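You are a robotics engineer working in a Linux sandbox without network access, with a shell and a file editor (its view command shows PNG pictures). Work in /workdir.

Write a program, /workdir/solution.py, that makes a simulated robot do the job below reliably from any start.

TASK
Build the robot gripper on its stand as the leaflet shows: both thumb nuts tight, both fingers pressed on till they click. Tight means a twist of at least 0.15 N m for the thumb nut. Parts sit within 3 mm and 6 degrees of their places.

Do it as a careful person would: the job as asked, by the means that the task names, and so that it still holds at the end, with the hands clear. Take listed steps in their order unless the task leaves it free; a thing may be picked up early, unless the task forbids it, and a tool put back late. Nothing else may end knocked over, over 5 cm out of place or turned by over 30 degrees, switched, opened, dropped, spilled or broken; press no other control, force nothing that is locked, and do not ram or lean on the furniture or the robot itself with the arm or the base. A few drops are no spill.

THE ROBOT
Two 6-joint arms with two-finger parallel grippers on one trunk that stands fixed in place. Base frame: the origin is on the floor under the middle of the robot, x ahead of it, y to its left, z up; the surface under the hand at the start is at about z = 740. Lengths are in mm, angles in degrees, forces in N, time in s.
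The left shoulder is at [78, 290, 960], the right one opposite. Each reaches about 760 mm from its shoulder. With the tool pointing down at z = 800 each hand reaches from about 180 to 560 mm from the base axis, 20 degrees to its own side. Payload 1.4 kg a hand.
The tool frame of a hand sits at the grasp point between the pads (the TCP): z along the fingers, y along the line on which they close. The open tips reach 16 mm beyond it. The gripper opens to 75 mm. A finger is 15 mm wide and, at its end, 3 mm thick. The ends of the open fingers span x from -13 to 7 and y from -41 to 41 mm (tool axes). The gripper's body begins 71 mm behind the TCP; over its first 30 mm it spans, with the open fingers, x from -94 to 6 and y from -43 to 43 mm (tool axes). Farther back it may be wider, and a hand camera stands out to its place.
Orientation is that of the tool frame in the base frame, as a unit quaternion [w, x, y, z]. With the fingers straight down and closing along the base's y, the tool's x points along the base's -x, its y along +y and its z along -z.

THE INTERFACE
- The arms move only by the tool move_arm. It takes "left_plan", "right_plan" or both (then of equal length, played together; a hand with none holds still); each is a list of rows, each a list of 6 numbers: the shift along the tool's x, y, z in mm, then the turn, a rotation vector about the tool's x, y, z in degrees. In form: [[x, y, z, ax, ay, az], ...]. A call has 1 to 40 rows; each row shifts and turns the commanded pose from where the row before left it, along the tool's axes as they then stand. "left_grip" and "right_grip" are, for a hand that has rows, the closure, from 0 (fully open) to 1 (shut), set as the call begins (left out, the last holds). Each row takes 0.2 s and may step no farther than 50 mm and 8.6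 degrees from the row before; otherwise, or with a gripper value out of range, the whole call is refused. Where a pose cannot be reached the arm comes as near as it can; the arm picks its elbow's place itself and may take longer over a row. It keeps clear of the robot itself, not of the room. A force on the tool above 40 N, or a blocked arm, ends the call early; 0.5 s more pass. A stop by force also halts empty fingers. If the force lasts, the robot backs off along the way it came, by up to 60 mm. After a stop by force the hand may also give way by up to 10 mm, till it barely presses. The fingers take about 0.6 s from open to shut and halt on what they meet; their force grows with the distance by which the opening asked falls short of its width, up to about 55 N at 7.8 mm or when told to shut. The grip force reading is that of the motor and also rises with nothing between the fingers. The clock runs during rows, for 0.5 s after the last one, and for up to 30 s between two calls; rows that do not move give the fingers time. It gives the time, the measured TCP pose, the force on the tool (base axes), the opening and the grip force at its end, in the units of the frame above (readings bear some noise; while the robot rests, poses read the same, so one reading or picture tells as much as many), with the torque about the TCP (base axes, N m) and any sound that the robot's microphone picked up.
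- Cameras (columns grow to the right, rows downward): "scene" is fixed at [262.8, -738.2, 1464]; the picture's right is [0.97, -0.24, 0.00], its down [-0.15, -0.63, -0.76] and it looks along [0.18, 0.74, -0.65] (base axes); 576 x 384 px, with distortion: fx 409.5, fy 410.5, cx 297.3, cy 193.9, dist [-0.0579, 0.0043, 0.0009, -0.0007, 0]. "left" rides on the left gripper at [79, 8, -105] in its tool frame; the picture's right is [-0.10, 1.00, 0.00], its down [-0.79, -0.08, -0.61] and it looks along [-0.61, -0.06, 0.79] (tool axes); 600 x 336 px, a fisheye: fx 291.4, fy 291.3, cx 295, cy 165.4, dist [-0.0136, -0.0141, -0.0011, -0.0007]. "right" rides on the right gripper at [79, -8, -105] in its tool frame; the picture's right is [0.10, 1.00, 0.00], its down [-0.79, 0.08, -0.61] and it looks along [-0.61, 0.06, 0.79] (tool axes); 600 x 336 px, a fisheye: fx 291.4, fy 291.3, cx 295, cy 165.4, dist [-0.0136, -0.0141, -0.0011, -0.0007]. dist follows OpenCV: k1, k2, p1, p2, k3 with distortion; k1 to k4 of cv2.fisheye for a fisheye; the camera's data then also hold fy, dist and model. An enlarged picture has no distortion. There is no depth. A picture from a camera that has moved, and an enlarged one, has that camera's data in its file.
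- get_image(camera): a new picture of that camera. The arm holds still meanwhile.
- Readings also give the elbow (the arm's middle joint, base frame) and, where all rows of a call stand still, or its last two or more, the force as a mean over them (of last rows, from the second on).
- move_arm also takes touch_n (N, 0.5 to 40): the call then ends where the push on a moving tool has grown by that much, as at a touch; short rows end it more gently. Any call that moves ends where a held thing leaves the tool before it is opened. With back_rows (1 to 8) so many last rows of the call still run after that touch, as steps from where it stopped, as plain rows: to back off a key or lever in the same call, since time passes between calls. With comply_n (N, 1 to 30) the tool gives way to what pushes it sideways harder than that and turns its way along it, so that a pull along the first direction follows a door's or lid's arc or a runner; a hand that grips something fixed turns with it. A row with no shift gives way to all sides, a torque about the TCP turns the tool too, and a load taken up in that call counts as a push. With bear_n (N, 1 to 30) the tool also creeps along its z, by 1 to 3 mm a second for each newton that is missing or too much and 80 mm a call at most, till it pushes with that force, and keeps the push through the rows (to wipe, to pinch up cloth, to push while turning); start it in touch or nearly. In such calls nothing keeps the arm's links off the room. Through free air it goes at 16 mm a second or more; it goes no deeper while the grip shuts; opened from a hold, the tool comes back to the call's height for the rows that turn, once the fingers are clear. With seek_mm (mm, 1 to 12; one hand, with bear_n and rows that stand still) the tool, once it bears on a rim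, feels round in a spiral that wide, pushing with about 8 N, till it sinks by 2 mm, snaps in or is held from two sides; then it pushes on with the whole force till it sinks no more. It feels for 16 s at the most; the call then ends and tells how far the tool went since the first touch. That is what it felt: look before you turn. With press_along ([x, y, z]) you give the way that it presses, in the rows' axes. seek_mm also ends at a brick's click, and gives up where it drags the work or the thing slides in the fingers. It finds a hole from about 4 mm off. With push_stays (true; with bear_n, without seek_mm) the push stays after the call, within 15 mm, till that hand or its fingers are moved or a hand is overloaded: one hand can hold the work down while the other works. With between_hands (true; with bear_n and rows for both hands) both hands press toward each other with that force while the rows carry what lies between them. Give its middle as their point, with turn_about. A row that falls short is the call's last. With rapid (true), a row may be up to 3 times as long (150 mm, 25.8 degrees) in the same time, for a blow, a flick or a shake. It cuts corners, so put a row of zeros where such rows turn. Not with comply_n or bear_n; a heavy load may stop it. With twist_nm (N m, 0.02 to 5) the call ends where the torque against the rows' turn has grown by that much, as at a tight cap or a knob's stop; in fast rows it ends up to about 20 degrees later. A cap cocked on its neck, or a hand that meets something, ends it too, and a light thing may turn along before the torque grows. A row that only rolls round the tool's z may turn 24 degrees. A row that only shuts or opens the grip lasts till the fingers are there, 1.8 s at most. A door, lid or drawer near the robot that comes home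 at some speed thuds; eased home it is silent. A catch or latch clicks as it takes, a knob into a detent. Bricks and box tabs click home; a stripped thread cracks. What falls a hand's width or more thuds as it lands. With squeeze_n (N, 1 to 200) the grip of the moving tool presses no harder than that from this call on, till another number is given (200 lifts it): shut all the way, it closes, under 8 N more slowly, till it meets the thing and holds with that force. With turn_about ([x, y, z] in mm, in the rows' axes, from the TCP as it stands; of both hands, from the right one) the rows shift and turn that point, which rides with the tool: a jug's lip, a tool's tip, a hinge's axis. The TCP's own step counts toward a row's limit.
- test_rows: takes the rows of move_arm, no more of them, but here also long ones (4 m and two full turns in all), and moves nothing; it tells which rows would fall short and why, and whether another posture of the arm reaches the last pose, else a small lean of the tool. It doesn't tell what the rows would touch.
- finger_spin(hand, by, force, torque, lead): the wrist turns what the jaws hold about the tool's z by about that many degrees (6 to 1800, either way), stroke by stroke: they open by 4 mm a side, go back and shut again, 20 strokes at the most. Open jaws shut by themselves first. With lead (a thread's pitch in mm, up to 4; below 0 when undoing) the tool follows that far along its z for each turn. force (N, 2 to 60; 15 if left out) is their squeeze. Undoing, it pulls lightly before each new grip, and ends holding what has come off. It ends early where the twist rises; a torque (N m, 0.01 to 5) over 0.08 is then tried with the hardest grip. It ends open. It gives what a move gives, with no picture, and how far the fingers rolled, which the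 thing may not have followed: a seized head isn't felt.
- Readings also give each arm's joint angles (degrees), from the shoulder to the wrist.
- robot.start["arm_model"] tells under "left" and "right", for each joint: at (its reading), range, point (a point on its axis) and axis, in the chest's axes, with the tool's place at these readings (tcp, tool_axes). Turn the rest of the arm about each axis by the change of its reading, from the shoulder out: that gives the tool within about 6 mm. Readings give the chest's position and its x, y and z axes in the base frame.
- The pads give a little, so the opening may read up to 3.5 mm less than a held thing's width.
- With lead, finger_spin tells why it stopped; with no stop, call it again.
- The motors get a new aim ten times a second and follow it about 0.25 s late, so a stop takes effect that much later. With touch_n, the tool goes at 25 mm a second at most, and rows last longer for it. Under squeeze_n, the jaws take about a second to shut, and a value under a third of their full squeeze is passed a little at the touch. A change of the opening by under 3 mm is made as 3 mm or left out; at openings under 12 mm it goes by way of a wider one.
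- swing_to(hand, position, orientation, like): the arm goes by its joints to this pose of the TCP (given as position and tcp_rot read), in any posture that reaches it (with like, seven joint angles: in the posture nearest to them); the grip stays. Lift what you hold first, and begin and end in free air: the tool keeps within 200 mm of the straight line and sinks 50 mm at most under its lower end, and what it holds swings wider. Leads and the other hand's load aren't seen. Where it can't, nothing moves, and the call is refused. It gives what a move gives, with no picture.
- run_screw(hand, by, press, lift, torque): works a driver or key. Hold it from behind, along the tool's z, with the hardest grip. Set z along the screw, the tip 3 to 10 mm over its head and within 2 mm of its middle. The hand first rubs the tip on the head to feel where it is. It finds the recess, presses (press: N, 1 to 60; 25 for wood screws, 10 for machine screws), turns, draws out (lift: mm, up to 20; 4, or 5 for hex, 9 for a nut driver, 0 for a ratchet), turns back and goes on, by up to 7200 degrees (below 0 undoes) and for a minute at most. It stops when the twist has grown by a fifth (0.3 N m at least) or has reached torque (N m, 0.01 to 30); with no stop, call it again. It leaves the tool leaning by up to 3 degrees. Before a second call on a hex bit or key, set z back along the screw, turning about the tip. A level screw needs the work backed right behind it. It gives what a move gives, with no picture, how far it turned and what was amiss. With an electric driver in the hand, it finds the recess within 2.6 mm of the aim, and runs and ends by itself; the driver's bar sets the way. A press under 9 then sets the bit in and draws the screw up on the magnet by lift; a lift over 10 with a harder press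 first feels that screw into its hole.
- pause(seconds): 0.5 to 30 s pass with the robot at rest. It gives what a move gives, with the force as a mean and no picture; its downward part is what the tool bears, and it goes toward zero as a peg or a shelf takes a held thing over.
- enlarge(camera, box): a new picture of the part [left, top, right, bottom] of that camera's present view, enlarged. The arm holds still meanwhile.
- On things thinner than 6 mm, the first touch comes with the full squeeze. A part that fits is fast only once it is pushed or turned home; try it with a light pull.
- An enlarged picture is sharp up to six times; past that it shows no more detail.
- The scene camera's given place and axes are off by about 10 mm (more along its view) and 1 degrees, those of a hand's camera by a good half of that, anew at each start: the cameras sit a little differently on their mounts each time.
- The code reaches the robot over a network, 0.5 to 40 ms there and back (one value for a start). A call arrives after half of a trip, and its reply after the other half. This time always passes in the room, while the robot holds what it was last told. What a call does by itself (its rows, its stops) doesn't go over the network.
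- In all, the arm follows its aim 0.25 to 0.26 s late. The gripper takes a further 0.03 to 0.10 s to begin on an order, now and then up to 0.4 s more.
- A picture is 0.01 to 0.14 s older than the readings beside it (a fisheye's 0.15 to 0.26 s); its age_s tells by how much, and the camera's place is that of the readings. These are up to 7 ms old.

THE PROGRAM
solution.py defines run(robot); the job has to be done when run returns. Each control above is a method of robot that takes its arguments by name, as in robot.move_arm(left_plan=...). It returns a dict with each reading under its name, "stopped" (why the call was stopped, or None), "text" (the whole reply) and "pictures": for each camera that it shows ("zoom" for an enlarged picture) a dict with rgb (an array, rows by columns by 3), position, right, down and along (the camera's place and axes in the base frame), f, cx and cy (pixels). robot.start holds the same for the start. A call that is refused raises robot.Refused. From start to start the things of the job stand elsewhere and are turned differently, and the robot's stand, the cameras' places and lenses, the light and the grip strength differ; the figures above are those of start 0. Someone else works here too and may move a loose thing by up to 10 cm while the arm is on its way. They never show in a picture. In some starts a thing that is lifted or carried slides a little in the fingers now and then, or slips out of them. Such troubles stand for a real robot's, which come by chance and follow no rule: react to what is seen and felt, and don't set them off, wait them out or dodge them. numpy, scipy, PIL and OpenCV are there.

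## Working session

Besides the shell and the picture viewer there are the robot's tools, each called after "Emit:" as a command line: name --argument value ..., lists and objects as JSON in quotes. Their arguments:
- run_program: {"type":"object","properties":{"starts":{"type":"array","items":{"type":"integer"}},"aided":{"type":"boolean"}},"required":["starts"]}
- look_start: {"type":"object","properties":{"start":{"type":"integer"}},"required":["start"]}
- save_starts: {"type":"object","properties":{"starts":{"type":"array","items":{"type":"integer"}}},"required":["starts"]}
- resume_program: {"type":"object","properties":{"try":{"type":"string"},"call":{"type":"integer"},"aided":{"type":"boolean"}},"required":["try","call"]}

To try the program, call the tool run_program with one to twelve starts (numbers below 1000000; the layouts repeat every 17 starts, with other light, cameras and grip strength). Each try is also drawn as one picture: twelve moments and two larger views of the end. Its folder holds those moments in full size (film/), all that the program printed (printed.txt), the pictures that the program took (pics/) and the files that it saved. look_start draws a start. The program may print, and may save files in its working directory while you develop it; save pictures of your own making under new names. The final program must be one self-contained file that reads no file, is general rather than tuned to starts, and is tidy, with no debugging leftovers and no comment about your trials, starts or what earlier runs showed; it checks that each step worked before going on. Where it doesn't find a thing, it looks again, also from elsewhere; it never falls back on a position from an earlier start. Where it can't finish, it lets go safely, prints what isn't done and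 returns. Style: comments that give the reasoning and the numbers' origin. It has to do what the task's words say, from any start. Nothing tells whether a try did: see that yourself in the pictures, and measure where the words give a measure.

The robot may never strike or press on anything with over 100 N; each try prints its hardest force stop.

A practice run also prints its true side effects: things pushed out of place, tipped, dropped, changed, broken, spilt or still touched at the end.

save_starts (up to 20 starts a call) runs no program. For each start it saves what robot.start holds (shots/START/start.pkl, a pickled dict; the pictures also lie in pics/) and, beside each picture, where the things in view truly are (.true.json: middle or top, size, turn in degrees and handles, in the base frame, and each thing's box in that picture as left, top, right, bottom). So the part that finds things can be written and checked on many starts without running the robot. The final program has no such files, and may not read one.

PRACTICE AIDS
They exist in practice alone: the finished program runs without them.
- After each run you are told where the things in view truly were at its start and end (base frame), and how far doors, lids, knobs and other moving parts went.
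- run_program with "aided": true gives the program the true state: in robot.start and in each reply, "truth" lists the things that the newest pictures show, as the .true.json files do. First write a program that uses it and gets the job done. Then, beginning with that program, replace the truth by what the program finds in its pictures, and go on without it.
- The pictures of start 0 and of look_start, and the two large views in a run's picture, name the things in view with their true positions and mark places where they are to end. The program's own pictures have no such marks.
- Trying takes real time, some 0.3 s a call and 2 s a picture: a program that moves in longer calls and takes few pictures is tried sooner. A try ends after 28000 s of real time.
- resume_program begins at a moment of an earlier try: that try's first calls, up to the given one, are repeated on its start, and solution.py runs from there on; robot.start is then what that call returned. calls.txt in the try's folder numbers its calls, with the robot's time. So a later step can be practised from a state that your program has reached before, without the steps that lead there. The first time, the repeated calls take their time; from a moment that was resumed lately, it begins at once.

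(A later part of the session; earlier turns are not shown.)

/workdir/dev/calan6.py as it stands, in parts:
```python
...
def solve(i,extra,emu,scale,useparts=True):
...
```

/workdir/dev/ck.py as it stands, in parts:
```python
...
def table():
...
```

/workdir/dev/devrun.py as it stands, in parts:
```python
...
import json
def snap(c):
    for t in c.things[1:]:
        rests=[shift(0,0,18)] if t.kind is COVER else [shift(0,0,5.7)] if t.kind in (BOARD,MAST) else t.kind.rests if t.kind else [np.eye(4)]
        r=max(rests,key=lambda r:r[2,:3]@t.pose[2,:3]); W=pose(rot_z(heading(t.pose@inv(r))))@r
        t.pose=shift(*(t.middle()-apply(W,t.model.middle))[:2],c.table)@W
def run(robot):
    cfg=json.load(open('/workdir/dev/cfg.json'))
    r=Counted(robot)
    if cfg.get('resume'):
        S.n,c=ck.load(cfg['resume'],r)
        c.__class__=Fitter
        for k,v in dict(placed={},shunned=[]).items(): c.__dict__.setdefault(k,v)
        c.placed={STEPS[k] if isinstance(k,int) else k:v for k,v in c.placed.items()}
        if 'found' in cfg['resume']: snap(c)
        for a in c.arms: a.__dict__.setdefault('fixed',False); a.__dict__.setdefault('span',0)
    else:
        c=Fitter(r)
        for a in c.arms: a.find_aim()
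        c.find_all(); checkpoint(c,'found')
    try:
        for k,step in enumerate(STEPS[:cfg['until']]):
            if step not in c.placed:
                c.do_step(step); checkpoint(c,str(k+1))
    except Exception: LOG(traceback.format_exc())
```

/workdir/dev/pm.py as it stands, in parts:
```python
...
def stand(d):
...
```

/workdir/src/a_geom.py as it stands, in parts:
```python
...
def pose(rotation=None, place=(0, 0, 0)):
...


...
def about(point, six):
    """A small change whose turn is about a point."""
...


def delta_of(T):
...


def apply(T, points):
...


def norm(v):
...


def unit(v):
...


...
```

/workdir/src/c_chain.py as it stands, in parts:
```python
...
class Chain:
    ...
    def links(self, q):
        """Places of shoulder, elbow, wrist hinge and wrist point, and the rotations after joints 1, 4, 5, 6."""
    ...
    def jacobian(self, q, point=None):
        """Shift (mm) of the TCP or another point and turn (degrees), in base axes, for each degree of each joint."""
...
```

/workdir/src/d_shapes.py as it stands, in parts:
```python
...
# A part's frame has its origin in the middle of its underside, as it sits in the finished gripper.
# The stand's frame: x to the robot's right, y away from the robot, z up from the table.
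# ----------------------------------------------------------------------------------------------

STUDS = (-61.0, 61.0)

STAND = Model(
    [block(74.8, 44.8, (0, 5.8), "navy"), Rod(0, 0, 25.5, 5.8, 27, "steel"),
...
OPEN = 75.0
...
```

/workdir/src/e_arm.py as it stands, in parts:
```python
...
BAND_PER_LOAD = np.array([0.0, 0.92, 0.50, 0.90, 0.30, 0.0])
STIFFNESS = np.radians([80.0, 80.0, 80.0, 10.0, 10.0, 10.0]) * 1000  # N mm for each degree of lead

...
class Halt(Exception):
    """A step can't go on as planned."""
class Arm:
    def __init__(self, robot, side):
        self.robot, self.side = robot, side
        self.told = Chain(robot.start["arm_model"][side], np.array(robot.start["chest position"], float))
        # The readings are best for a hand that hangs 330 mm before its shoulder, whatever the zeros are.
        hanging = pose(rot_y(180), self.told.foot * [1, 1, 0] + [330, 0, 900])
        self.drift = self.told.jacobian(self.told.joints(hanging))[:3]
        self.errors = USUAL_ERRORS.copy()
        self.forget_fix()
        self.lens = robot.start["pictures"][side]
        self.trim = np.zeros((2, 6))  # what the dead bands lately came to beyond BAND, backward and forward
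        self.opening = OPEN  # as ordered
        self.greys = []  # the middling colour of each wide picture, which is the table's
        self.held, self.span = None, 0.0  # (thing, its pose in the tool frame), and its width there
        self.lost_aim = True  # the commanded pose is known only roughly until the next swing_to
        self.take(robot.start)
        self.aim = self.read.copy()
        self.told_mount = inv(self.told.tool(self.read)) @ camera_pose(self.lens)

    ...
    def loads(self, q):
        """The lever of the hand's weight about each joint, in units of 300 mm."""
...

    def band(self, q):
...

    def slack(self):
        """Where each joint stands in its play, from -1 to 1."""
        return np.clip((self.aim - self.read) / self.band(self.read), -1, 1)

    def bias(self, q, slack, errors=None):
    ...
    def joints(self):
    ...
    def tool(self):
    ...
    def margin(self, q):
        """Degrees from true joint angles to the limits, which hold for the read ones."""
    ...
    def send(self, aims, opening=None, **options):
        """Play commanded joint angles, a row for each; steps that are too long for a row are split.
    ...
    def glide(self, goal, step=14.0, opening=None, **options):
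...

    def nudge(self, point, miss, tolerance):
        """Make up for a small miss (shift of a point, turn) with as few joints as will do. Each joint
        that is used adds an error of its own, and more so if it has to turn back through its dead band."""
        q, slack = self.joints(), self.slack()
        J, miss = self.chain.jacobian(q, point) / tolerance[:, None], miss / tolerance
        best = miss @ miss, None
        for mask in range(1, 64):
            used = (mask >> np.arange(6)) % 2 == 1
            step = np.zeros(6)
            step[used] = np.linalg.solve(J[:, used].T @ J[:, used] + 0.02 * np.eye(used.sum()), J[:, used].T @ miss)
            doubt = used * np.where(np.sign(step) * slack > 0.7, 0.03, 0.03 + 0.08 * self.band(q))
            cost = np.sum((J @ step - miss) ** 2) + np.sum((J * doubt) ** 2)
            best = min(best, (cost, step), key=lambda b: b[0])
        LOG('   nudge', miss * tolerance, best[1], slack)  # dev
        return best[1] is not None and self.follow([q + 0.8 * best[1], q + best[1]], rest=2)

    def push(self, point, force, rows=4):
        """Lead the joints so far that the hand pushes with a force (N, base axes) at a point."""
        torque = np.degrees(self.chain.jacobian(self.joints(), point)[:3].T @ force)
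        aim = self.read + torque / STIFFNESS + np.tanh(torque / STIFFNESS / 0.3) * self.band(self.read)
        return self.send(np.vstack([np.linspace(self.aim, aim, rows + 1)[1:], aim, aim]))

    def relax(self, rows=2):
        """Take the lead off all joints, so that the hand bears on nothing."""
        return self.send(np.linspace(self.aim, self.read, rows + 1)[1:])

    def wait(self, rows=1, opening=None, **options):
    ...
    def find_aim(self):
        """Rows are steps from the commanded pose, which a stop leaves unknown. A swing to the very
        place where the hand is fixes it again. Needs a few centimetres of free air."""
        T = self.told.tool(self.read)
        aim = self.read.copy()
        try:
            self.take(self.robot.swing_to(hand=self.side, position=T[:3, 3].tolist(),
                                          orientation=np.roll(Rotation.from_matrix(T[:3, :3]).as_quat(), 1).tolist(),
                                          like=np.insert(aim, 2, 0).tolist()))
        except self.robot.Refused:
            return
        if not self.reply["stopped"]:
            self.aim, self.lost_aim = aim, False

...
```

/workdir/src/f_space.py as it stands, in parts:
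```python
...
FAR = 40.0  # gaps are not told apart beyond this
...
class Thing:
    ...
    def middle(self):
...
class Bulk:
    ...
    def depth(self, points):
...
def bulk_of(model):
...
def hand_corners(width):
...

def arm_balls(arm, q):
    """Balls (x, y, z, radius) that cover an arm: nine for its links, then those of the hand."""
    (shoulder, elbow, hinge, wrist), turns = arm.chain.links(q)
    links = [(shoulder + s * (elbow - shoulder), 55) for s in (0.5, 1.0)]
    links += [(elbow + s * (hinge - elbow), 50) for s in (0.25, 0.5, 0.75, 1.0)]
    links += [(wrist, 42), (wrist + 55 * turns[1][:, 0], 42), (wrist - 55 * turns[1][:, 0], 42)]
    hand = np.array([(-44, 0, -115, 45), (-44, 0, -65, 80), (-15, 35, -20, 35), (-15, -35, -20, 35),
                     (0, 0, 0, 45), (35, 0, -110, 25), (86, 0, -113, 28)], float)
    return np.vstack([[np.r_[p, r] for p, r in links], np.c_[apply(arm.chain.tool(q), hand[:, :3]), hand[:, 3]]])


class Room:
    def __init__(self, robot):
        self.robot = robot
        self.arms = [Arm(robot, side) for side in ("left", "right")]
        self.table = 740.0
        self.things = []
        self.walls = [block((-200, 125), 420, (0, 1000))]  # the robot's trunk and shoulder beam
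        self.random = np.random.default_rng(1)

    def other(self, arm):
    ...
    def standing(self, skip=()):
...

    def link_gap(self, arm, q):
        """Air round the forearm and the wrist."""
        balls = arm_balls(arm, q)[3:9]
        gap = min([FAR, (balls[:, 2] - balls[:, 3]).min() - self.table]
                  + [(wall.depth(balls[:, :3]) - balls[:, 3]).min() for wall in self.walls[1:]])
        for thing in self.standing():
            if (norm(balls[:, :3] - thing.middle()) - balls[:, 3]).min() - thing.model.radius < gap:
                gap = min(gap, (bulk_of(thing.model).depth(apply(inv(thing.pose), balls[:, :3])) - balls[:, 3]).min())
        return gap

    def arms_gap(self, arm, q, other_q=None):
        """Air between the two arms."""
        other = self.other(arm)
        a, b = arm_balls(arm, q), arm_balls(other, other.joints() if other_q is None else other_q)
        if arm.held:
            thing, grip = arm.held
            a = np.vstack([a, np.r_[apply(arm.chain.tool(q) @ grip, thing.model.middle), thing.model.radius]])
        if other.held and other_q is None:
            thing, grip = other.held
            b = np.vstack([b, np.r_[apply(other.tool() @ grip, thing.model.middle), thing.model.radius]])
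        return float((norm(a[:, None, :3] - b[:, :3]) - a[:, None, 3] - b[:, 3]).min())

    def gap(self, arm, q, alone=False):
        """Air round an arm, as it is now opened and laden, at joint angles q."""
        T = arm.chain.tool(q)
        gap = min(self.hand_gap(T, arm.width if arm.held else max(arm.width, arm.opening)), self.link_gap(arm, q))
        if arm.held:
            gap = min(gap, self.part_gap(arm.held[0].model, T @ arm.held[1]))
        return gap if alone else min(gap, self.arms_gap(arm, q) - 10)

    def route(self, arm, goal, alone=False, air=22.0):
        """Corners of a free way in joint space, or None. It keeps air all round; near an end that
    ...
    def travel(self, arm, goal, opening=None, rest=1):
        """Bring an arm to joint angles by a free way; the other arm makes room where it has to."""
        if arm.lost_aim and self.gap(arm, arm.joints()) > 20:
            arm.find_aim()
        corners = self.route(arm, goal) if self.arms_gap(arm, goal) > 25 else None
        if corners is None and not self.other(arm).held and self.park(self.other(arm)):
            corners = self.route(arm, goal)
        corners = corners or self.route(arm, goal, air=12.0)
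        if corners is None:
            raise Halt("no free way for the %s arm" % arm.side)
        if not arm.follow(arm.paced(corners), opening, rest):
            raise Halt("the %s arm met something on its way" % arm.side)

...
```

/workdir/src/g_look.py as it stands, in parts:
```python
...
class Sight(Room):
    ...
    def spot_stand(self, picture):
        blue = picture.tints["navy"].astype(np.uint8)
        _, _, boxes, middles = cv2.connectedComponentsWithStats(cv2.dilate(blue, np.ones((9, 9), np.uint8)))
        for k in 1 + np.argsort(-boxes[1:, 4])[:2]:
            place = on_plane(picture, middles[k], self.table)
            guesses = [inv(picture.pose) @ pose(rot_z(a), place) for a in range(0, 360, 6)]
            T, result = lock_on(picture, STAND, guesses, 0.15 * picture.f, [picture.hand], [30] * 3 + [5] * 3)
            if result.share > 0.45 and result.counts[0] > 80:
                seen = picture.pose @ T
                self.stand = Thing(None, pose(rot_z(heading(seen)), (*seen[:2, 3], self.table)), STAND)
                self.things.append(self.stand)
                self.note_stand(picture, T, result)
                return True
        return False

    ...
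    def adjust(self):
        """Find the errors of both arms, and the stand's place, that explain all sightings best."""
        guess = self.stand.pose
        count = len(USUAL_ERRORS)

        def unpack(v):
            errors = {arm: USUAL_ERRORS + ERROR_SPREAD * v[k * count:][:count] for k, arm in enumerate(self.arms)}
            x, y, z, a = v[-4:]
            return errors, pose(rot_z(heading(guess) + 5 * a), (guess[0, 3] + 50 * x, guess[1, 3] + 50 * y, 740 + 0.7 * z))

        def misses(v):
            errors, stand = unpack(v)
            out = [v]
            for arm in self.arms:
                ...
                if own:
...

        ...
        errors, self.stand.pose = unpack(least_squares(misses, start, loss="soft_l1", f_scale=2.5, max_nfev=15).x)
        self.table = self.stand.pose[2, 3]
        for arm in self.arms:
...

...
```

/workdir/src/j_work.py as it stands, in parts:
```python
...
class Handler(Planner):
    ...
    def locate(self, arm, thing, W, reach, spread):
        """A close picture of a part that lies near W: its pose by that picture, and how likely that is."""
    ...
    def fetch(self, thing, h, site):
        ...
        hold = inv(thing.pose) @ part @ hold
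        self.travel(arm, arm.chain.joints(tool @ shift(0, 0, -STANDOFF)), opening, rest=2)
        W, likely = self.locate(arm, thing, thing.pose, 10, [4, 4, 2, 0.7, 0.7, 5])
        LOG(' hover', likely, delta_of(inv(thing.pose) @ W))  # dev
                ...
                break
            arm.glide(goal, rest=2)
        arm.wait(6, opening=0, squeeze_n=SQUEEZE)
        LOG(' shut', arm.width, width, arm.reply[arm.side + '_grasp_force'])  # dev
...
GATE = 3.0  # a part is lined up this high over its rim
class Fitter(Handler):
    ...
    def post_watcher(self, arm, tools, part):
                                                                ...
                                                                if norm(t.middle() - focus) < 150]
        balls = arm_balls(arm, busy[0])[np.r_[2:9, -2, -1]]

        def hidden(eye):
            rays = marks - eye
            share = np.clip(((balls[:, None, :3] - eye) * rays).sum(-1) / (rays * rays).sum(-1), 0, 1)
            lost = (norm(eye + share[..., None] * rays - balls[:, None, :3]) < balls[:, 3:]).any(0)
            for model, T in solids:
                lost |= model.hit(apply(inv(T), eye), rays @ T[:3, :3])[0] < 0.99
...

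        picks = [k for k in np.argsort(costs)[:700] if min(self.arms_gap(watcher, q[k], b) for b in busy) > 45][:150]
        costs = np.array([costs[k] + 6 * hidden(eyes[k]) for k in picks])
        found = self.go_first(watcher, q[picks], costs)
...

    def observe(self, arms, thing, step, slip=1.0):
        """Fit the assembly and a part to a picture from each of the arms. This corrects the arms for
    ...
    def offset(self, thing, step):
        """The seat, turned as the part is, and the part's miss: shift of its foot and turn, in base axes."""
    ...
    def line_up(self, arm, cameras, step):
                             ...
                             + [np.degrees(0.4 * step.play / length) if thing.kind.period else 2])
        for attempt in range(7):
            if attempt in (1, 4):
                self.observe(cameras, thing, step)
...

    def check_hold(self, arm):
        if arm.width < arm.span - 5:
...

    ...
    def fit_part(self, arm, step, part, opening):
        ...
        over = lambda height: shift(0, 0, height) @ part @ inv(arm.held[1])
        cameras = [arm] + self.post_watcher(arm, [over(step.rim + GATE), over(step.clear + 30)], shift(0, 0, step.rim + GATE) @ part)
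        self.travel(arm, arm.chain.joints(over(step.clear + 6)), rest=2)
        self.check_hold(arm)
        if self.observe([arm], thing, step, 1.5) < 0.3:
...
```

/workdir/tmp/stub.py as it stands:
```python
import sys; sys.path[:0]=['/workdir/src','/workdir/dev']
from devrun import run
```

```bash
cd /workdir && cp tmp/stub.py solution.py && python - <<'E'
p='src/e_arm.py'; s=open(p).read()
a=s.index("    def nudge("); b=s.index("    def push(")
s=s[:a]+'''    def nudge(self, point, miss, tolerance):
        """Make up for a small miss (shift of a point, turn) with as few joints as will do, since each
        adds an error of its own. A joint that is led steadily sticks and then jumps by half a degree, so
        it gets a pulse instead; afterwards all aims rest in the middle of their dead bands."""
        J, miss = self.chain.jacobian(self.joints(), point) / tolerance[:, None], miss / tolerance
        cost, step = miss @ miss, None
        for mask in range(1, 64):
            used = (mask >> np.arange(6)) % 2 == 1
            tried = np.zeros(6)
            tried[used] = np.linalg.solve(J[:, used].T @ J[:, used] + 0.02 * np.eye(used.sum()), J[:, used].T @ miss)
            left = np.sum((J @ tried - miss) ** 2) + np.sum((J * used * (0.04 + 0.15 * np.abs(tried))) ** 2)
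            if left < cost:
                cost, step = left, tried
        if step is None:
            return False
        way, before = np.sign(step), self.joints()
        rest = before - self.bias(self.read, 0) + SAG * self.loads(self.read)
        pulse = rest + way * (self.band(self.read) + np.where(way > 0, self.kick[1], self.kick[0])) + step / 0.75
        self.send([pulse, pulse, rest + step])
        short = np.clip((step - self.joints() + before) * way, -0.3, 0.3)
        self.kick = np.clip(self.kick + 0.8 * short * [way < 0, way > 0], -0.6, 1.0)
        LOG('   nudge', step, self.joints() - before)  # dev
        return True

'''+s[b:]
s=s.replace("""        self.opening = OPEN  # as ordered
""","""        self.kick = np.tile([0.12, 0, 0, -0.1, -0.05, 0], (2, 1))  # the same for short pulses
        self.opening = OPEN  # as ordered
""")
s=s.replace("""STIFFNESS = np""","""SAG = np.array([0.0, -0.08, -0.18, 0.0, 0.0, 0.0])  # where the middle of the band lies, for each 300 mm
STIFFNESS = np""")
s=s.replace("np.clip((self.aim - self.read) / self.band(self.read), -1, 1)","np.clip((self.aim - self.read) / (0.7 * self.band(self.read)), -1, 1)")
s=s.replace('''        """Rows are steps from the commanded pose, which a stop leaves unknown. A swing to the very
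        place where the hand is fixes it again. Needs a few centimetres of free air."""
        T = self.told.tool(self.read)
        aim = self.read.copy()
''','''        """Rows are steps from the commanded pose, which drifts from the one reckoned here by about 1 mm in
        30 calls, and which a stop leaves unknown. A swing to the very place of the hand fixes it again."""
        aim = self.read + SAG * self.loads(self.read)
        T = self.told.tool(aim)
''')
open(p,'w').write(s)

p='src/f_space.py'; s=open(p).read()
a=s.index("def arm_balls("); b=s.index("class Room:")
s=s[:a]+'''HAND_BALLS = np.array([(-44, 0, -115, 45), (-44, 0, -65, 80), (-15, 35, -20, 35), (-15, -35, -20, 35),
                       (0, 0, 0, 45), (35, 0, -110, 25), (86, 0, -113, 28)], float)
BALL_RADII = np.r_[55, 55, 50, 50, 50, 50, 42, 42, 42, HAND_BALLS[:, 3]]


def arm_balls(arm, q):
    """The middles of balls that cover an arm: nine for its links, then those of the hand."""
    (shoulder, elbow, hinge, wrist), turns = arm.chain.links(q)
    middles = [(shoulder + elbow) / 2] + [elbow + s * (hinge - elbow) for s in (0, 0.25, 0.5, 0.75, 1)]
    middles += [wrist + s * turns[1][..., 0] for s in (0, 55, -55)]
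    middles += [wrist + turns[3] @ (arm.chain.hand + ball[:3]) for ball in HAND_BALLS]
    return np.stack(middles, -2)


'''+s[b:]
a=s.index("    def link_gap("); b=s.index("    def gap(")
s=s[:a]+'''    def link_gap(self, arm, q):
        """Air round the forearm and the wrist."""
        balls, radii = arm_balls(arm, q)[3:9], BALL_RADII[3:9]
        gap = min([FAR, (balls[:, 2] - radii).min() - self.table] + [(w.depth(balls) - radii).min() for w in self.walls[1:]])
        for thing in self.standing():
            if (norm(balls - thing.middle()) - radii).min() - thing.model.radius < gap:
                gap = min(gap, (bulk_of(thing.model).depth(apply(inv(thing.pose), balls)) - radii).min())
        return gap

    def arms_gap(self, arm, q, other_q=None):
        """Air between the two arms and their loads, for one or many joint angles q of the first."""
        covers = []
        for one, angles in ((arm, q), (self.other(arm), self.other(arm).joints() if other_q is None else other_q)):
            balls, radii = arm_balls(one, angles), BALL_RADII
            if one.held:
                thing, grip = one.held
                load = (one.chain.tool(angles) @ np.r_[apply(grip, thing.model.middle), 1])[..., None, :3]
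                balls, radii = np.concatenate([balls, load], -2), np.r_[radii, thing.model.radius]
            covers.append((balls, radii))
        (a, ra), (b, rb) = covers
        return (norm(a[..., None, :] - b) - ra[:, None] - rb).min((-2, -1))

'''+s[b:]
s=s.replace("""        if arm.lost_aim and self.gap(arm, arm.joints()) > 20:
            arm.find_aim()
        corners = self.route(arm, goal) if""","""        if not arm.margin(goal) > 0:
            raise Halt("out of the %s arm's reach" % arm.side)
        if arm.lost_aim and self.gap(arm, arm.joints()) > 20:
            arm.find_aim()
        corners = self.route(arm, goal) if""")
open(p,'w').write(s)

p='src/d_shapes.py'; s=open(p).read()
s=s.replace("""STUDS = (-61.0, 61.0)
""","""STUDS = (-61.0, 61.0)
FEET = 2.0  # the stand's plate, and with it its frame, lies this high over the table
""").replace("z up from the table.","z up.")
open(p,'w').write(s)
p='src/g_look.py'; s=open(p).read()
s=s.replace("(*seen[:2, 3], self.table))","(*seen[:2, 3], self.table + FEET))").replace("740 + 0.7 * z))","740 + FEET + 0.7 * z))").replace("self.table = self.stand.pose[2, 3]","self.table = self.stand.pose[2, 3] - FEET")
open(p,'w').write(s)

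p='src/j_work.py'; s=open(p).read()
s=s.replace("""        balls = arm_balls(arm, busy[0])[np.r_[2:9, -2, -1]]
""","""        balls, radii = arm_balls(arm, busy[0])[np.r_[2:9, -2, -1], None], BALL_RADII[np.r_[2:9, -2, -1], None]
""")
s=s.replace("""            share = np.clip(((balls[:, None, :3] - eye) * rays).sum(-1) / (rays * rays).sum(-1), 0, 1)
            lost = (norm(eye + share[..., None] * rays - balls[:, None, :3]) < balls[:, 3:]).any(0)
""","""            share = np.clip(((balls - eye) * rays).sum(-1) / (rays * rays).sum(-1), 0, 1)
            lost = (norm(eye + share[..., None] * rays - balls) < radii).any(0)
""")
s=s.replace("""        picks = [k for k in np.argsort(costs)[:700] if min(self.arms_gap(watcher, q[k], b) for b in busy) > 45][:150]
""","""        apart = np.min([self.arms_gap(watcher, q, b) for b in busy], 0) > 40
        apart &= (watcher.chain.tool(q)[:, 2, :3] @ hand_corners(OPEN).T).min(1) + watcher.chain.tool(q)[:, 2, 3] > self.table + 45
        picks = np.flatnonzero(apart)[np.argsort(costs[apart])[:200]]
""")
s=s.replace("over(step.clear + 30)], shift","over(step.clear + 6)], shift")
s=s.replace("""opening, rest=2)
        W, likely = self.locate(arm, thing, thing.pose, 10""","""opening, rest=0)
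        arm.find_aim()
        W, likely = self.locate(arm, thing, thing.pose, 10""")
s=s.replace("""over(step.clear + 6)), rest=2)
""","""over(step.clear + 6)), rest=0)
        arm.find_aim()
""")
s=s.replace("""            arm.glide(goal, rest=2)
        arm.wait(6""","""            arm.nudge(arm.tool()[:3, 3], delta_of(goal @ inv(arm.tool())) * [0, 0, 0, 1, 1, 1] + np.r_[goal[:3, 3] - arm.tool()[:3, 3], 0, 0, 0], np.repeat([0.7, 2.0], 3))
        arm.wait(6""")
a=s.index("        for attempt in range(7):\n            if attempt in (1, 4)"); b=s.index("    def check_hold")
s=s[:a]+'''        seen, nudges = False, 0
        for attempt in range(16):
            seat, miss = self.offset(thing, step)
            point = seat[:3, 3] + miss[:3]
            arc = arm.chain.jacobian(arm.joints(), point)[:3, 1]
            up = unit(seat[:3, 2])
            miss[:3] -= step.rim * up + arc / arc[2] * np.clip(miss[2] - step.rim, GATE - 0.7, GATE + 2.5)
            LOG('  gate', miss)  # dev
            if norm(miss[:3]) > 6 or norm(miss[3:]) > 5:
                arm.glide(about(point, -miss + [0, 0, 1.5, 0, 0, 0]) @ arm.tool(), 12, rest=1)
                arm.relax()
                seen = False
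            elif not seen:
                self.observe(cameras, thing, step)
                seen = True
            elif (np.abs(miss) < (1.2 + 0.08 * attempt) * tolerance).all() or not arm.nudge(point, -miss, tolerance):
                if nudges < 1:
                    break
                seen, nudges = False, -2
            else:
                nudges += 1
            self.check_hold(arm)

'''+s[b:]
s=s.replace("""        return self.send(np.linspace(self.aim, self.read, rows + 1)[1:])""","XX")
open(p,'w').write(s)
p='src/e_arm.py'; s=open(p).read()
s=s.replace("np.linspace(self.aim, self.read, rows + 1)[1:]","np.linspace(self.aim, self.read + SAG * self.loads(self.read), rows + 1)[1:]").replace("def relax(self, rows=2)","def relax(self, rows=1)")
open(p,'w').write(s)
p='dev/devrun.py'; s=open(p).read()
s=s.replace("def snap(c):\n","def snap(c):\n    c.table=c.stand.pose[2,3]-FEET\n")
s=s.replace("a.__dict__.setdefault('span',0)","a.__dict__.setdefault('span',0); a.__dict__.setdefault('kick',np.tile([0.12,0,0,-0.1,-0.05,0],(2,1)))")
open(p,'w').write(s)
E
grep -n "arm_balls\|arms_gap" src/*.py | cut -c1-170
cat > dev/lg.sh <<'E'
# lg.sh run [from] [to] [grep -v pattern]
f=$(ls -d /workdir/runs/$1*/ | head -1)log.txt
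awk -v a=${2:-0} -v b=${3:-99999} '($1+0>=a && $1+0<=b) || $1+0==0' $f | grep -v -E "${4:-ZZZZ}" | sed -E 's/ +/ /g; s/\[ /[/g; s/-?0\. ( |\])/0\1/g; s/\. /  /g; s/ +/ /g; s/ \]/]/g; s/^ //' | cut -c1-230
E
```

```text
src/f_space.py:77:def arm_balls(arm, q):
src/f_space.py:133:        balls, radii = arm_balls(arm, q)[3:9], BALL_RADII[3:9]
src/f_space.py:140:    def arms_gap(self, arm, q, other_q=None):
src/f_space.py:144:            balls, radii = arm_balls(one, angles), BALL_RADII
src/f_space.py:159:        return gap if alone else min(gap, self.arms_gap(arm, q) - 10)
src/f_space.py:200:        corners = self.route(arm, goal) if self.arms_gap(arm, goal) > 25 else None
src/g_look.py:52:            if self.gap(arm, q, alone=True) < 25 or (self.other(arm).held and self.arms_gap(arm, q) < 40):
src/j_work.py:179:        balls, radii = arm_balls(arm, busy[0])[np.r_[2:9, -2, -1], None], BALL_RADII[np.r_[2:9, -2, -1], None]
src/j_work.py:189:        apart = np.min([self.arms_gap(watcher, q, b) for b in busy], 0) > 40
```

Emit:
resume_program --try "016_start25" --call 67

```text
start 25: the program ran to its end; ended at 371 s after 222 calls; force stops 0; side effects: none; picture: runs/024_start25/film.png
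truly, at the start (base frame, mm): gear motor middle [534.0, -172.0, 769.0], turned -170.0 degrees; driver board middle [439.0, 147.0, 764.0], turned -88.0 degrees; capacitor middle [504.0, -28.0, 755.0], turned -115.0 degrees; gripper shell middle [441.0, 347.0, 763.0], turned -47.0 degrees; guide deck middle [308.0, 395.0, 748.0], turned -96.0 degrees; brass pinion middle [536.0, 126.0, 750.0], turned 58.0 degrees; slotted cover middle [602.0, -343.0, 761.0], turned -121.0 degrees; toothed rack middle [203.0, 375.0, 757.0], turned 107.0 degrees; finger pad middle [210.0, -438.0, 753.0], turned -43.0 degrees; toothed rack middle [386.0, 102.0, 757.0], turned -90.0 degrees; finger pad middle [427.0, -443.0, 753.0], turned 40.0 degrees; camera mast middle [441.0, 97.0, 776.0], turned -88.0 degrees; wrist camera middle [276.0, -363.0, 752.0], turned 160.0 degrees; thumb nut middle [266.0, -202.0, 749.0], turned -112.0 degrees; gripper finger middle [241.0, 4.0, 748.0], turned 53.0 degrees; thumb nut middle [444.0, -137.0, 749.0], turned -41.0 degrees
truly, at the end (base frame, mm): gear motor middle [414.0, -45.0, 808.0], turned 101.0 degrees; driver board middle [415.0, -12.0, 797.0], turned -90.0 degrees; capacitor middle [415.0, -77.0, 794.0], turned 153.0 degrees; gripper shell middle [415.0, -46.0, 799.0], turned -90.0 degrees; guide deck middle [414.0, -44.0, 830.0], turned 90.0 degrees; brass pinion middle [536.0, 126.0, 750.0], turned 58.0 degrees; slotted cover middle [602.0, -343.0, 761.0], turned -121.0 degrees; toothed rack middle [203.0, 375.0, 757.0], turned 107.0 degrees; finger pad middle [210.0, -438.0, 753.0], turned -43.0 degrees; toothed rack middle [386.0, 102.0, 757.0], turned -90.0 degrees; finger pad middle [427.0, -443.0, 753.0], turned 40.0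 degrees; camera mast middle [441.0, 97.0, 776.0], turned -87.0 degrees; wrist camera middle [276.0, -363.0, 752.0], turned 160.0 degrees; thumb nut middle [266.0, -202.0, 749.0], turned -112.0 degrees; gripper finger middle [241.0, 4.0, 748.0], turned 53.0 degrees; thumb nut middle [444.0, -137.0, 749.0], turned -41.0 degrees
```

```bash
cd /workdir && sh dev/lg.sh 024 0 9999 observe | head -150
```

```text
67 0.0 plan motor@[534, -170, 767]/0.69 0.00 [[r [534 -170.] 30 0 0.00] [r seat 30 0 0.00]]
70 136.6 hover 0.72 [1.18 -1.23 -1.54 -0.09 -0.13 -0.26]
72 138.7 at grip 0.68 [1.96 0.53 -0.42 -0.13 0.29 0]
73 141.4 shut 29.40 30.00 31.60
75 143.2 in hand 0.70 [-0.11 -0.14 -0.16 -0.09 -0.84 -0.02] 29.40
75 143.2 plan motor@[536, -172, 767]/0.69 0.00 [[r seat 30 1 0.00]]
76 147.1 watcher True 4088 200 369.70 0.00 0.14
79 152.3 gate [-0.33 0.54 16.91 0.13 -0.18 0]
81 154.7 gate [0.41 -0.31 0 -0.12 0.17 0]
83 154.7 gate [-1.06 -0.31 0 -0.5 0.5 0]
84 156.2 nudge [0 0 0 -0.22 0 -0.44] [-0.01 -0.02 0.09 -0.45 0.01 -0.1]
84 156.2 gate [0.65 0.66 0 -0.29 0.18 0]
85 157.3 nudge [0 0 0 0.19 0 -0.2] [0.04 0 0 0.01 -0 -0.34]
85 157.3 gate [0.59 0.63 0 -0.3 0.19 0]
86 158.4 nudge [0 0 0 0.17 0 -0.22] [-0.02 -0.01 -0.01 -0.02 0 -0.13]
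86 158.4 gate [0.85 0.48 0 -0.28 0.16 0]
87 159.6 nudge [0 0 0 0.2 0 0.12] [0.02 0.01 0.02 0.02 -0.01 -0.06]
87 159.6 gate [0.65 0.47 0 -0.3 0.2 0]
88 160.7 nudge [0 0 0 0.17 0 0] [-0.07 -0 -0.02 0.31 -0.08 0.09]
88 160.7 gate [-0.53 -0.53 0 -0.4 0.49 0]
89 161.8 nudge [0 0 0 -0.15 0 0.15] [0.06 -0.01 0 -0.11 0 0.16]
89 161.8 gate [-0.41 0.3 0 -0.33 0.39 0]
90 163.0 nudge [0 -0.06 0 0 0 -0.59] [-0.02 -0.06 0.03 0.02 -0.01 -0.63]
90 163.0 gate [-0.29 -0.34 0 -0.33 0.4 0]
90 163.0 gate [-0.29 -0.34 0 -0.33 0.4 0]
92 163.0 gate [-0.33 -0.91 0 -0.19 0.02 0]
93 164.4 nudge [0 0 0 -0.16 0 0.67] [-0 0.06 -0.04 -0.01 0.01 0.72]
93 164.4 gate [-0.41 -0.34 0 -0.21 0.02 0]
94 166.1 dip to 0 [-0.19 -0.21 -0.39 -0.07 -0.14 0] [8.8 6.5 0.5]
95 167.0 dip to -2.00 [-0.33 -0.16 -0.81 -0.03 -0.04 0] [-5.8 -4.2 1]
97 167.0 down [-0.55 -0.25 -0.78 -0.08 0.32 0]
102 171.5 SEATED motor [-0.39 -0.52 -0.54 -0.34 -0.1 0]
102 171.5 checkpoint 1 cpu 3.93
102 171.5 plan capacitor@[502, -28, 753]/0.67 1.58 [[l [502 -28.] 16 20 0.20] [l seat 16 20 1.38]]
106 179.2 hover 0.89 [5.31 -1.3 -3.25 0.05 1.1 0.01]
108 181.3 at grip 0.81 [-1.41 3.73 -0.08 -0.16 -0.25 0.06]
109 182.6 nudge [0 0 0 0.23 1.21 -0.36] [0.05 0.06 -0.21 -0.01 1.3 -0.56]
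110 182.6 at grip 0.83 [1.03 0.53 -0.17 0.85 0.65 -0.31]
111 185.3 shut 14.70 16.00 31.90
113 187.0 in hand 0.88 [-1.06 -0.35 -1.36 0.06 1.13 -0.03] 14.70
113 187.0 plan capacitor@[508, -29, 753]/0.67 2.53 [[l seat 16 22 2.53]]
114 189.9 watcher True 4272 200 347.06 0.05 -0.23
117 195.5 gate [-3.36 -0.8 37.15 0.53 -0.09 0]
119 197.9 gate [0.28 -0.67 2.78 0.04 -0.25 0]
121 197.9 gate [-0.77 1.91 4.92 0.83 -0.26 0]
122 199.4 nudge [0 0.64 0 -0.8 -0.27 0] [0.04 0.79 -0.04 -0.5 -0.05 0.1]
122 199.4 gate [-0.74 1.14 0 0.98 -0.02 0]
123 200.5 nudge [0 0 0 -0.29 -0.08 0] [0.02 0.01 0.03 -0.08 -0.06 -0.03]
123 200.5 gate [-0.84 0.69 0 0.91 -0.01 0]
124 201.7 nudge [0 0 0 -0.21 0 -0.16] [0.11 -0.01 -0.02 -0.03 0.03 0.05]
124 201.7 gate [-1.41 -0.08 0 0.89 -0.06 0]
125 202.8 nudge [0 0 0 0 0 -1.47] [-0.08 0.02 -0.07 -0.01 -0 -1.3]
125 202.8 gate [0.58 0.15 0 0.83 -0.59 0]
126 203.9 nudge [0 0 0 0 -0.08 0.42] [0.03 -0.03 0.08 -0.01 0.01 0.49]
126 203.9 gate [-0.24 0.2 0 0.87 -0.39 0]
126 203.9 gate [-0.24 0.2 0 0.87 -0.39 0]
128 203.9 gate [0.81 0.86 0 0.63 -0.92 0]
129 205.3 nudge [0 0 0 0 -0.36 0] [0.01 0.03 -0.08 0.01 -0.35 -0.01]
129 205.3 gate [0.11 -0.15 0 0.36 -0.71 0]
130 207.1 dip to -2.00 [-0.09 0.74 -0.04 0.33 -0.02 0] [-0.2 -0.9 4.4]
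132 207.1 down [-0.41 1.58 1.22 0.26 -0.07 0]
137 211.1 SEATED capacitor [-0.56 -0.59 0.22 -0.57 0.27 0]
137 211.1 checkpoint 2 cpu 7.65
137 211.1 plan driver board@[440, 146, 762]/0.67 1.74 [[l [440 146.] 34 20 0.45] [l seat 34 20 0.30]]
140 215.6 hover 0.84 [0.12 -0.98 -0.47 -0.01 -0.07 -0.06]
142 217.7 at grip 0.83 [-0.09 2.88 -0.54 -0.03 -0.06 0.17]
143 219.0 nudge [0 0 -0.14 -0.37 0.39 -0.12] [0.09 -0.03 -0.08 -0.74 0.64 -0.07]
144 219.0 at grip 0.82 [0.12 -0.89 0.01 0.96 -0.32 -0.19]
145 221.9 shut 33.10 34.00 31.70
147 223.7 in hand 0.70 [-1.6 -0.27 -0.52 0.46 -3.09 0.02] 33.10
147 223.7 plan driver board@[440, 146, 762]/0.67 0.59 [[l seat 34 17 0.59]]
148 226.4 watcher True 4130 200 376.40 0.00 0.09
152 233.5 gate [-2.93 -6.76 40.47 0.42 -1.13 -0.55]
154 236.2 gate [-0.77 -0.65 1.5 -0.06 -0.23 -0.12]
156 236.2 gate [-0.66 0.02 1.72 -0.67 -0.12 -0.21]
157 237.7 nudge [0 0 0 0 0 -0.65] [0.09 -0.01 -0 -0.02 -0.03 -0.85]
157 237.7 gate [-0.37 -0.68 1.81 -0.7 -0.37 -1.12]
158 238.8 nudge [0 0 0 0 0.29 0.41] [-0.06 -0 -0 -0 0.08 0.33]
158 238.8 gate [-0.12 -0.16 1.86 -0.66 -0.33 -0.73]
159 239.9 nudge [0 0.1 0 0 0 -0.25] [0.07 0 0.01 0 0.04 -0.19]
159 239.9 gate [-0.29 -0.46 1.79 -0.62 -0.4 -0.97]
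160 241.1 nudge [0 0 0 0 0.2 0.28] [0.09 -0.01 -0.01 -0.01 0.21 0.16]
160 241.1 gate [-0.38 -0.52 1.85 -0.48 -0.5 -0.87]
161 242.2 nudge [0 0.07 0 0 0.18 0] [-0.07 0.02 0.02 0.02 0.31 0.05]
161 242.2 gate [0.5 0.86 1.6 -0.21 -0.65 -0.7]
162 243.3 nudge [0 0 0 -0.14 -0.15 0.76] [-0.09 -0 -0 -0.09 -0.38 1.07]
162 243.3 gate [-0.47 0.11 1.69 -0.57 -0.17 0.35]
163 244.5 nudge [0 0 0 0 0 -0.51] [0.04 -0 -0 -0.02 0.07 -0.34]
163 244.5 gate [-0.12 -0.02 1.72 -0.53 -0.34 -0.01]
163 244.5 gate [-0.12 -0.02 1.72 -0.53 -0.34 -0.01]
165 244.5 gate [0 0.82 1.99 -0.71 -0.2 0.05]
166 245.8 nudge [0 0 0 -0.11 -0.17 0] [-0.03 -0.02 -0.01 -0.09 -0.23 -0.04]
166 245.8 gate [0.03 0.03 2.21 -0.95 -0.14 0]
167 247.6 dip to 0.70 [-0.88 0.24 9.99 -0.01 0.34 -0.05] [0.9 0.4 7.8]
169 247.6 down [-0.31 1.37 10.42 2.46 0.04 0.25]
170 248.9 gate [-2.49 3.89 -0.29 3.11 0.15 0.27]
172 248.9 gate [-3.5 2.91 -1.66 0.85 0.3 0.06]
173 250.3 nudge [0 0 -0.34 -0.48 0 -0.22] [0.1 -0.02 0.12 -1.08 0.07 -0.27]
173 250.3 gate [-0.22 -0.48 -1.73 0.26 -0.55 -0.3]
174 251.5 nudge [0 0 0 0 0.18 0.24] [0.08 0 -0.01 0.08 0.21 0.33]
174 251.5 gate [-0.71 -0.15 -1.75 0.46 -0.54 -0.02]
175 252.6 nudge [0 -0.16 0 0 0.17 0] [-0.03 0.01 0.01 0 0.2 -0.03]
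175 252.6 gate [-0.1 0.62 -1.86 0.62 -0.67 0.03]
176 253.8 nudge [0 -0.18 0 0 -0.11 0] [0.02 -0.24 -0.02 -0.01 0.01 0.02]
176 253.8 gate [0.39 -0.08 0 0.45 -0.87 0.02]
177 254.9 nudge [0 0 0 0 0 0.41] [-0.01 0.01 0.01 0.01 -0.05 0.27]
177 254.9 gate [0.02 -0.06 -0.04 0.43 -0.74 0.28]
177 254.9 gate [0.02 -0.06 -0.04 0.43 -0.74 0.28]
179 254.9 gate [0.9 0.59 0 0.4 -0.67 0.28]
180 256.2 nudge [0 0 0 0 -0.24 0.32] [-0.02 -0.01 -0.01 -0 -0.15 0.19]
180 256.2 gate [0.51 0.27 0 0.28 -0.54 0.45]
181 257.4 nudge [0 0 0 0 -0.12 0.19] [-0.12 -0.01 -0.01 -0.02 -0.15 0.11]
181 257.4 gate [0.78 0.52 0 0.14 -0.43 0.65]
182 258.5 nudge [0 0 0 0 -0.22 0.21] [0.07 -0.01 -0.01 0 -0.16 0.09]
182 258.5 gate [-0.02 -0.33 0 0.01 -0.31 0.63]
182 258.5 gate [-0.02 -0.33 0 0.01 -0.31 0.63]
184 258.5 gate [-0.51 -0.71 0 0.08 -0.31 0.63]
185 259.9 nudge [0 0.08 0 0 0.19 -0.3] [0.11 0.03 0.02 0.02 0.19 -0.38]
185 259.9 gate [-0.43 -0.72 0 0.28 -0.49 0.2]
186 261.1 nudge [0 0 0 0 0.26 0.16] [-0.08 -0.01 -0.01 -0.02 0.17 0.36]
186 261.1 gate [0.23 0.1 0 0.36 -0.54 0.66]
187 262.8 dip to 0.70 [-0.23 -0.03 0.7 -0.01 -0.17 -0.01] [-0.2 -1.6 1.6]
188 263.7 dip to -2.00 [-0.29 -0.24 -0.37 -0.07 -0.01 -0.08] [-7.9 5.3 1.8]
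190 263.7 down [-0.26 0.15 -0.52 2.53 -0.23 0.02]
195 267.8 SEATED driver board [-0.27 0.01 -0.71 -2.3 -0.13 0.06]
195 267.8 checkpoint 3 cpu 12.73
195 267.8 plan shell@[441, 346, 761]/0.89 0.40 [[l [441 346.] 56 20 0.20] [l seat 56 20 0.20]]
198 272.6 hover 0.92 [-0.66 -1.7 -0.06 0 -0.11 -0.05]
200 274.8 at grip 0.91 [-0.1 -0.98 1.06 0.31 0.02 -0.21]
201 277.4 shut 55.40 56.00 31.50
203 279.2 in hand 0.91 [0.8 -0.38 -0.43 0.57 0.14 -0.13] 55.40
203 279.2 plan shell@[444, 347, 761]/0.89 0.20 [[l seat 56 20 0.20]]
204 283.5 watcher True 4271 200 315.31 0.05 -0.47
207 288.4 gate [-6.16 -2.32 82.2 1.6 -0.97 -0.41]
209 291.7 gate [-0.9 0.73 0.8 0.34 0.04 -0.14]
211 291.7 gate [-2.41 0.88 0.6 -1.95 0.81 -0.38]
212 293.2 nudge [0 0.13 0 -0.54 0.45 0.33] [0.04 0.07 -0.03 -0.51 0.25 0.18]
212 293.2 gate [-0.34 -0.4 0.35 -2.08 0.36 -0.2]
213 294.4 nudge [0 0.06 0 0 0.29 0.15] [0.15 0.25 -0.06 0.03 0.59 0.27]
213 294.4 gate [0.07 0.31 0 -1.51 0.22 0.06]
213 294.4 gate [0.07 0.31 0 -1.51 0.22 0.06]
215 294.4 gate [0.93 1.19 0 -1.6 0.29 0.12]
216 295.7 nudge [0.18 0 0 0 0 0] [0.13 -0.02 0.09 -0.02 -0.09 -0.05]
216 295.7 gate [-0.29 0.35 0 -1.62 0.37 -0.08]
217 296.9 nudge [0 0 0 -0.05 0.09 0] [0.03 0.01 -0 0.01 -0 0.01]
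217 296.9 gate [-0.49 0.23 0 -1.61 0.39 -0.09]
218 298.0 nudge [0 0 0 -0.06 0.15 0] [-0.01 0.01 0.01 0.02 0.24 -0.01]
218 298.0 gate [0.11 0.97 0 -1.43 0.24 -0.03]
219 299.1 nudge [0.09 0 0 -0.08 0 0] [0.12 -0.04 0.06 -0.04 -0.02 0]
219 299.1 gate [-0.69 0.25 0 -1.45 0.25 -0.15]
```

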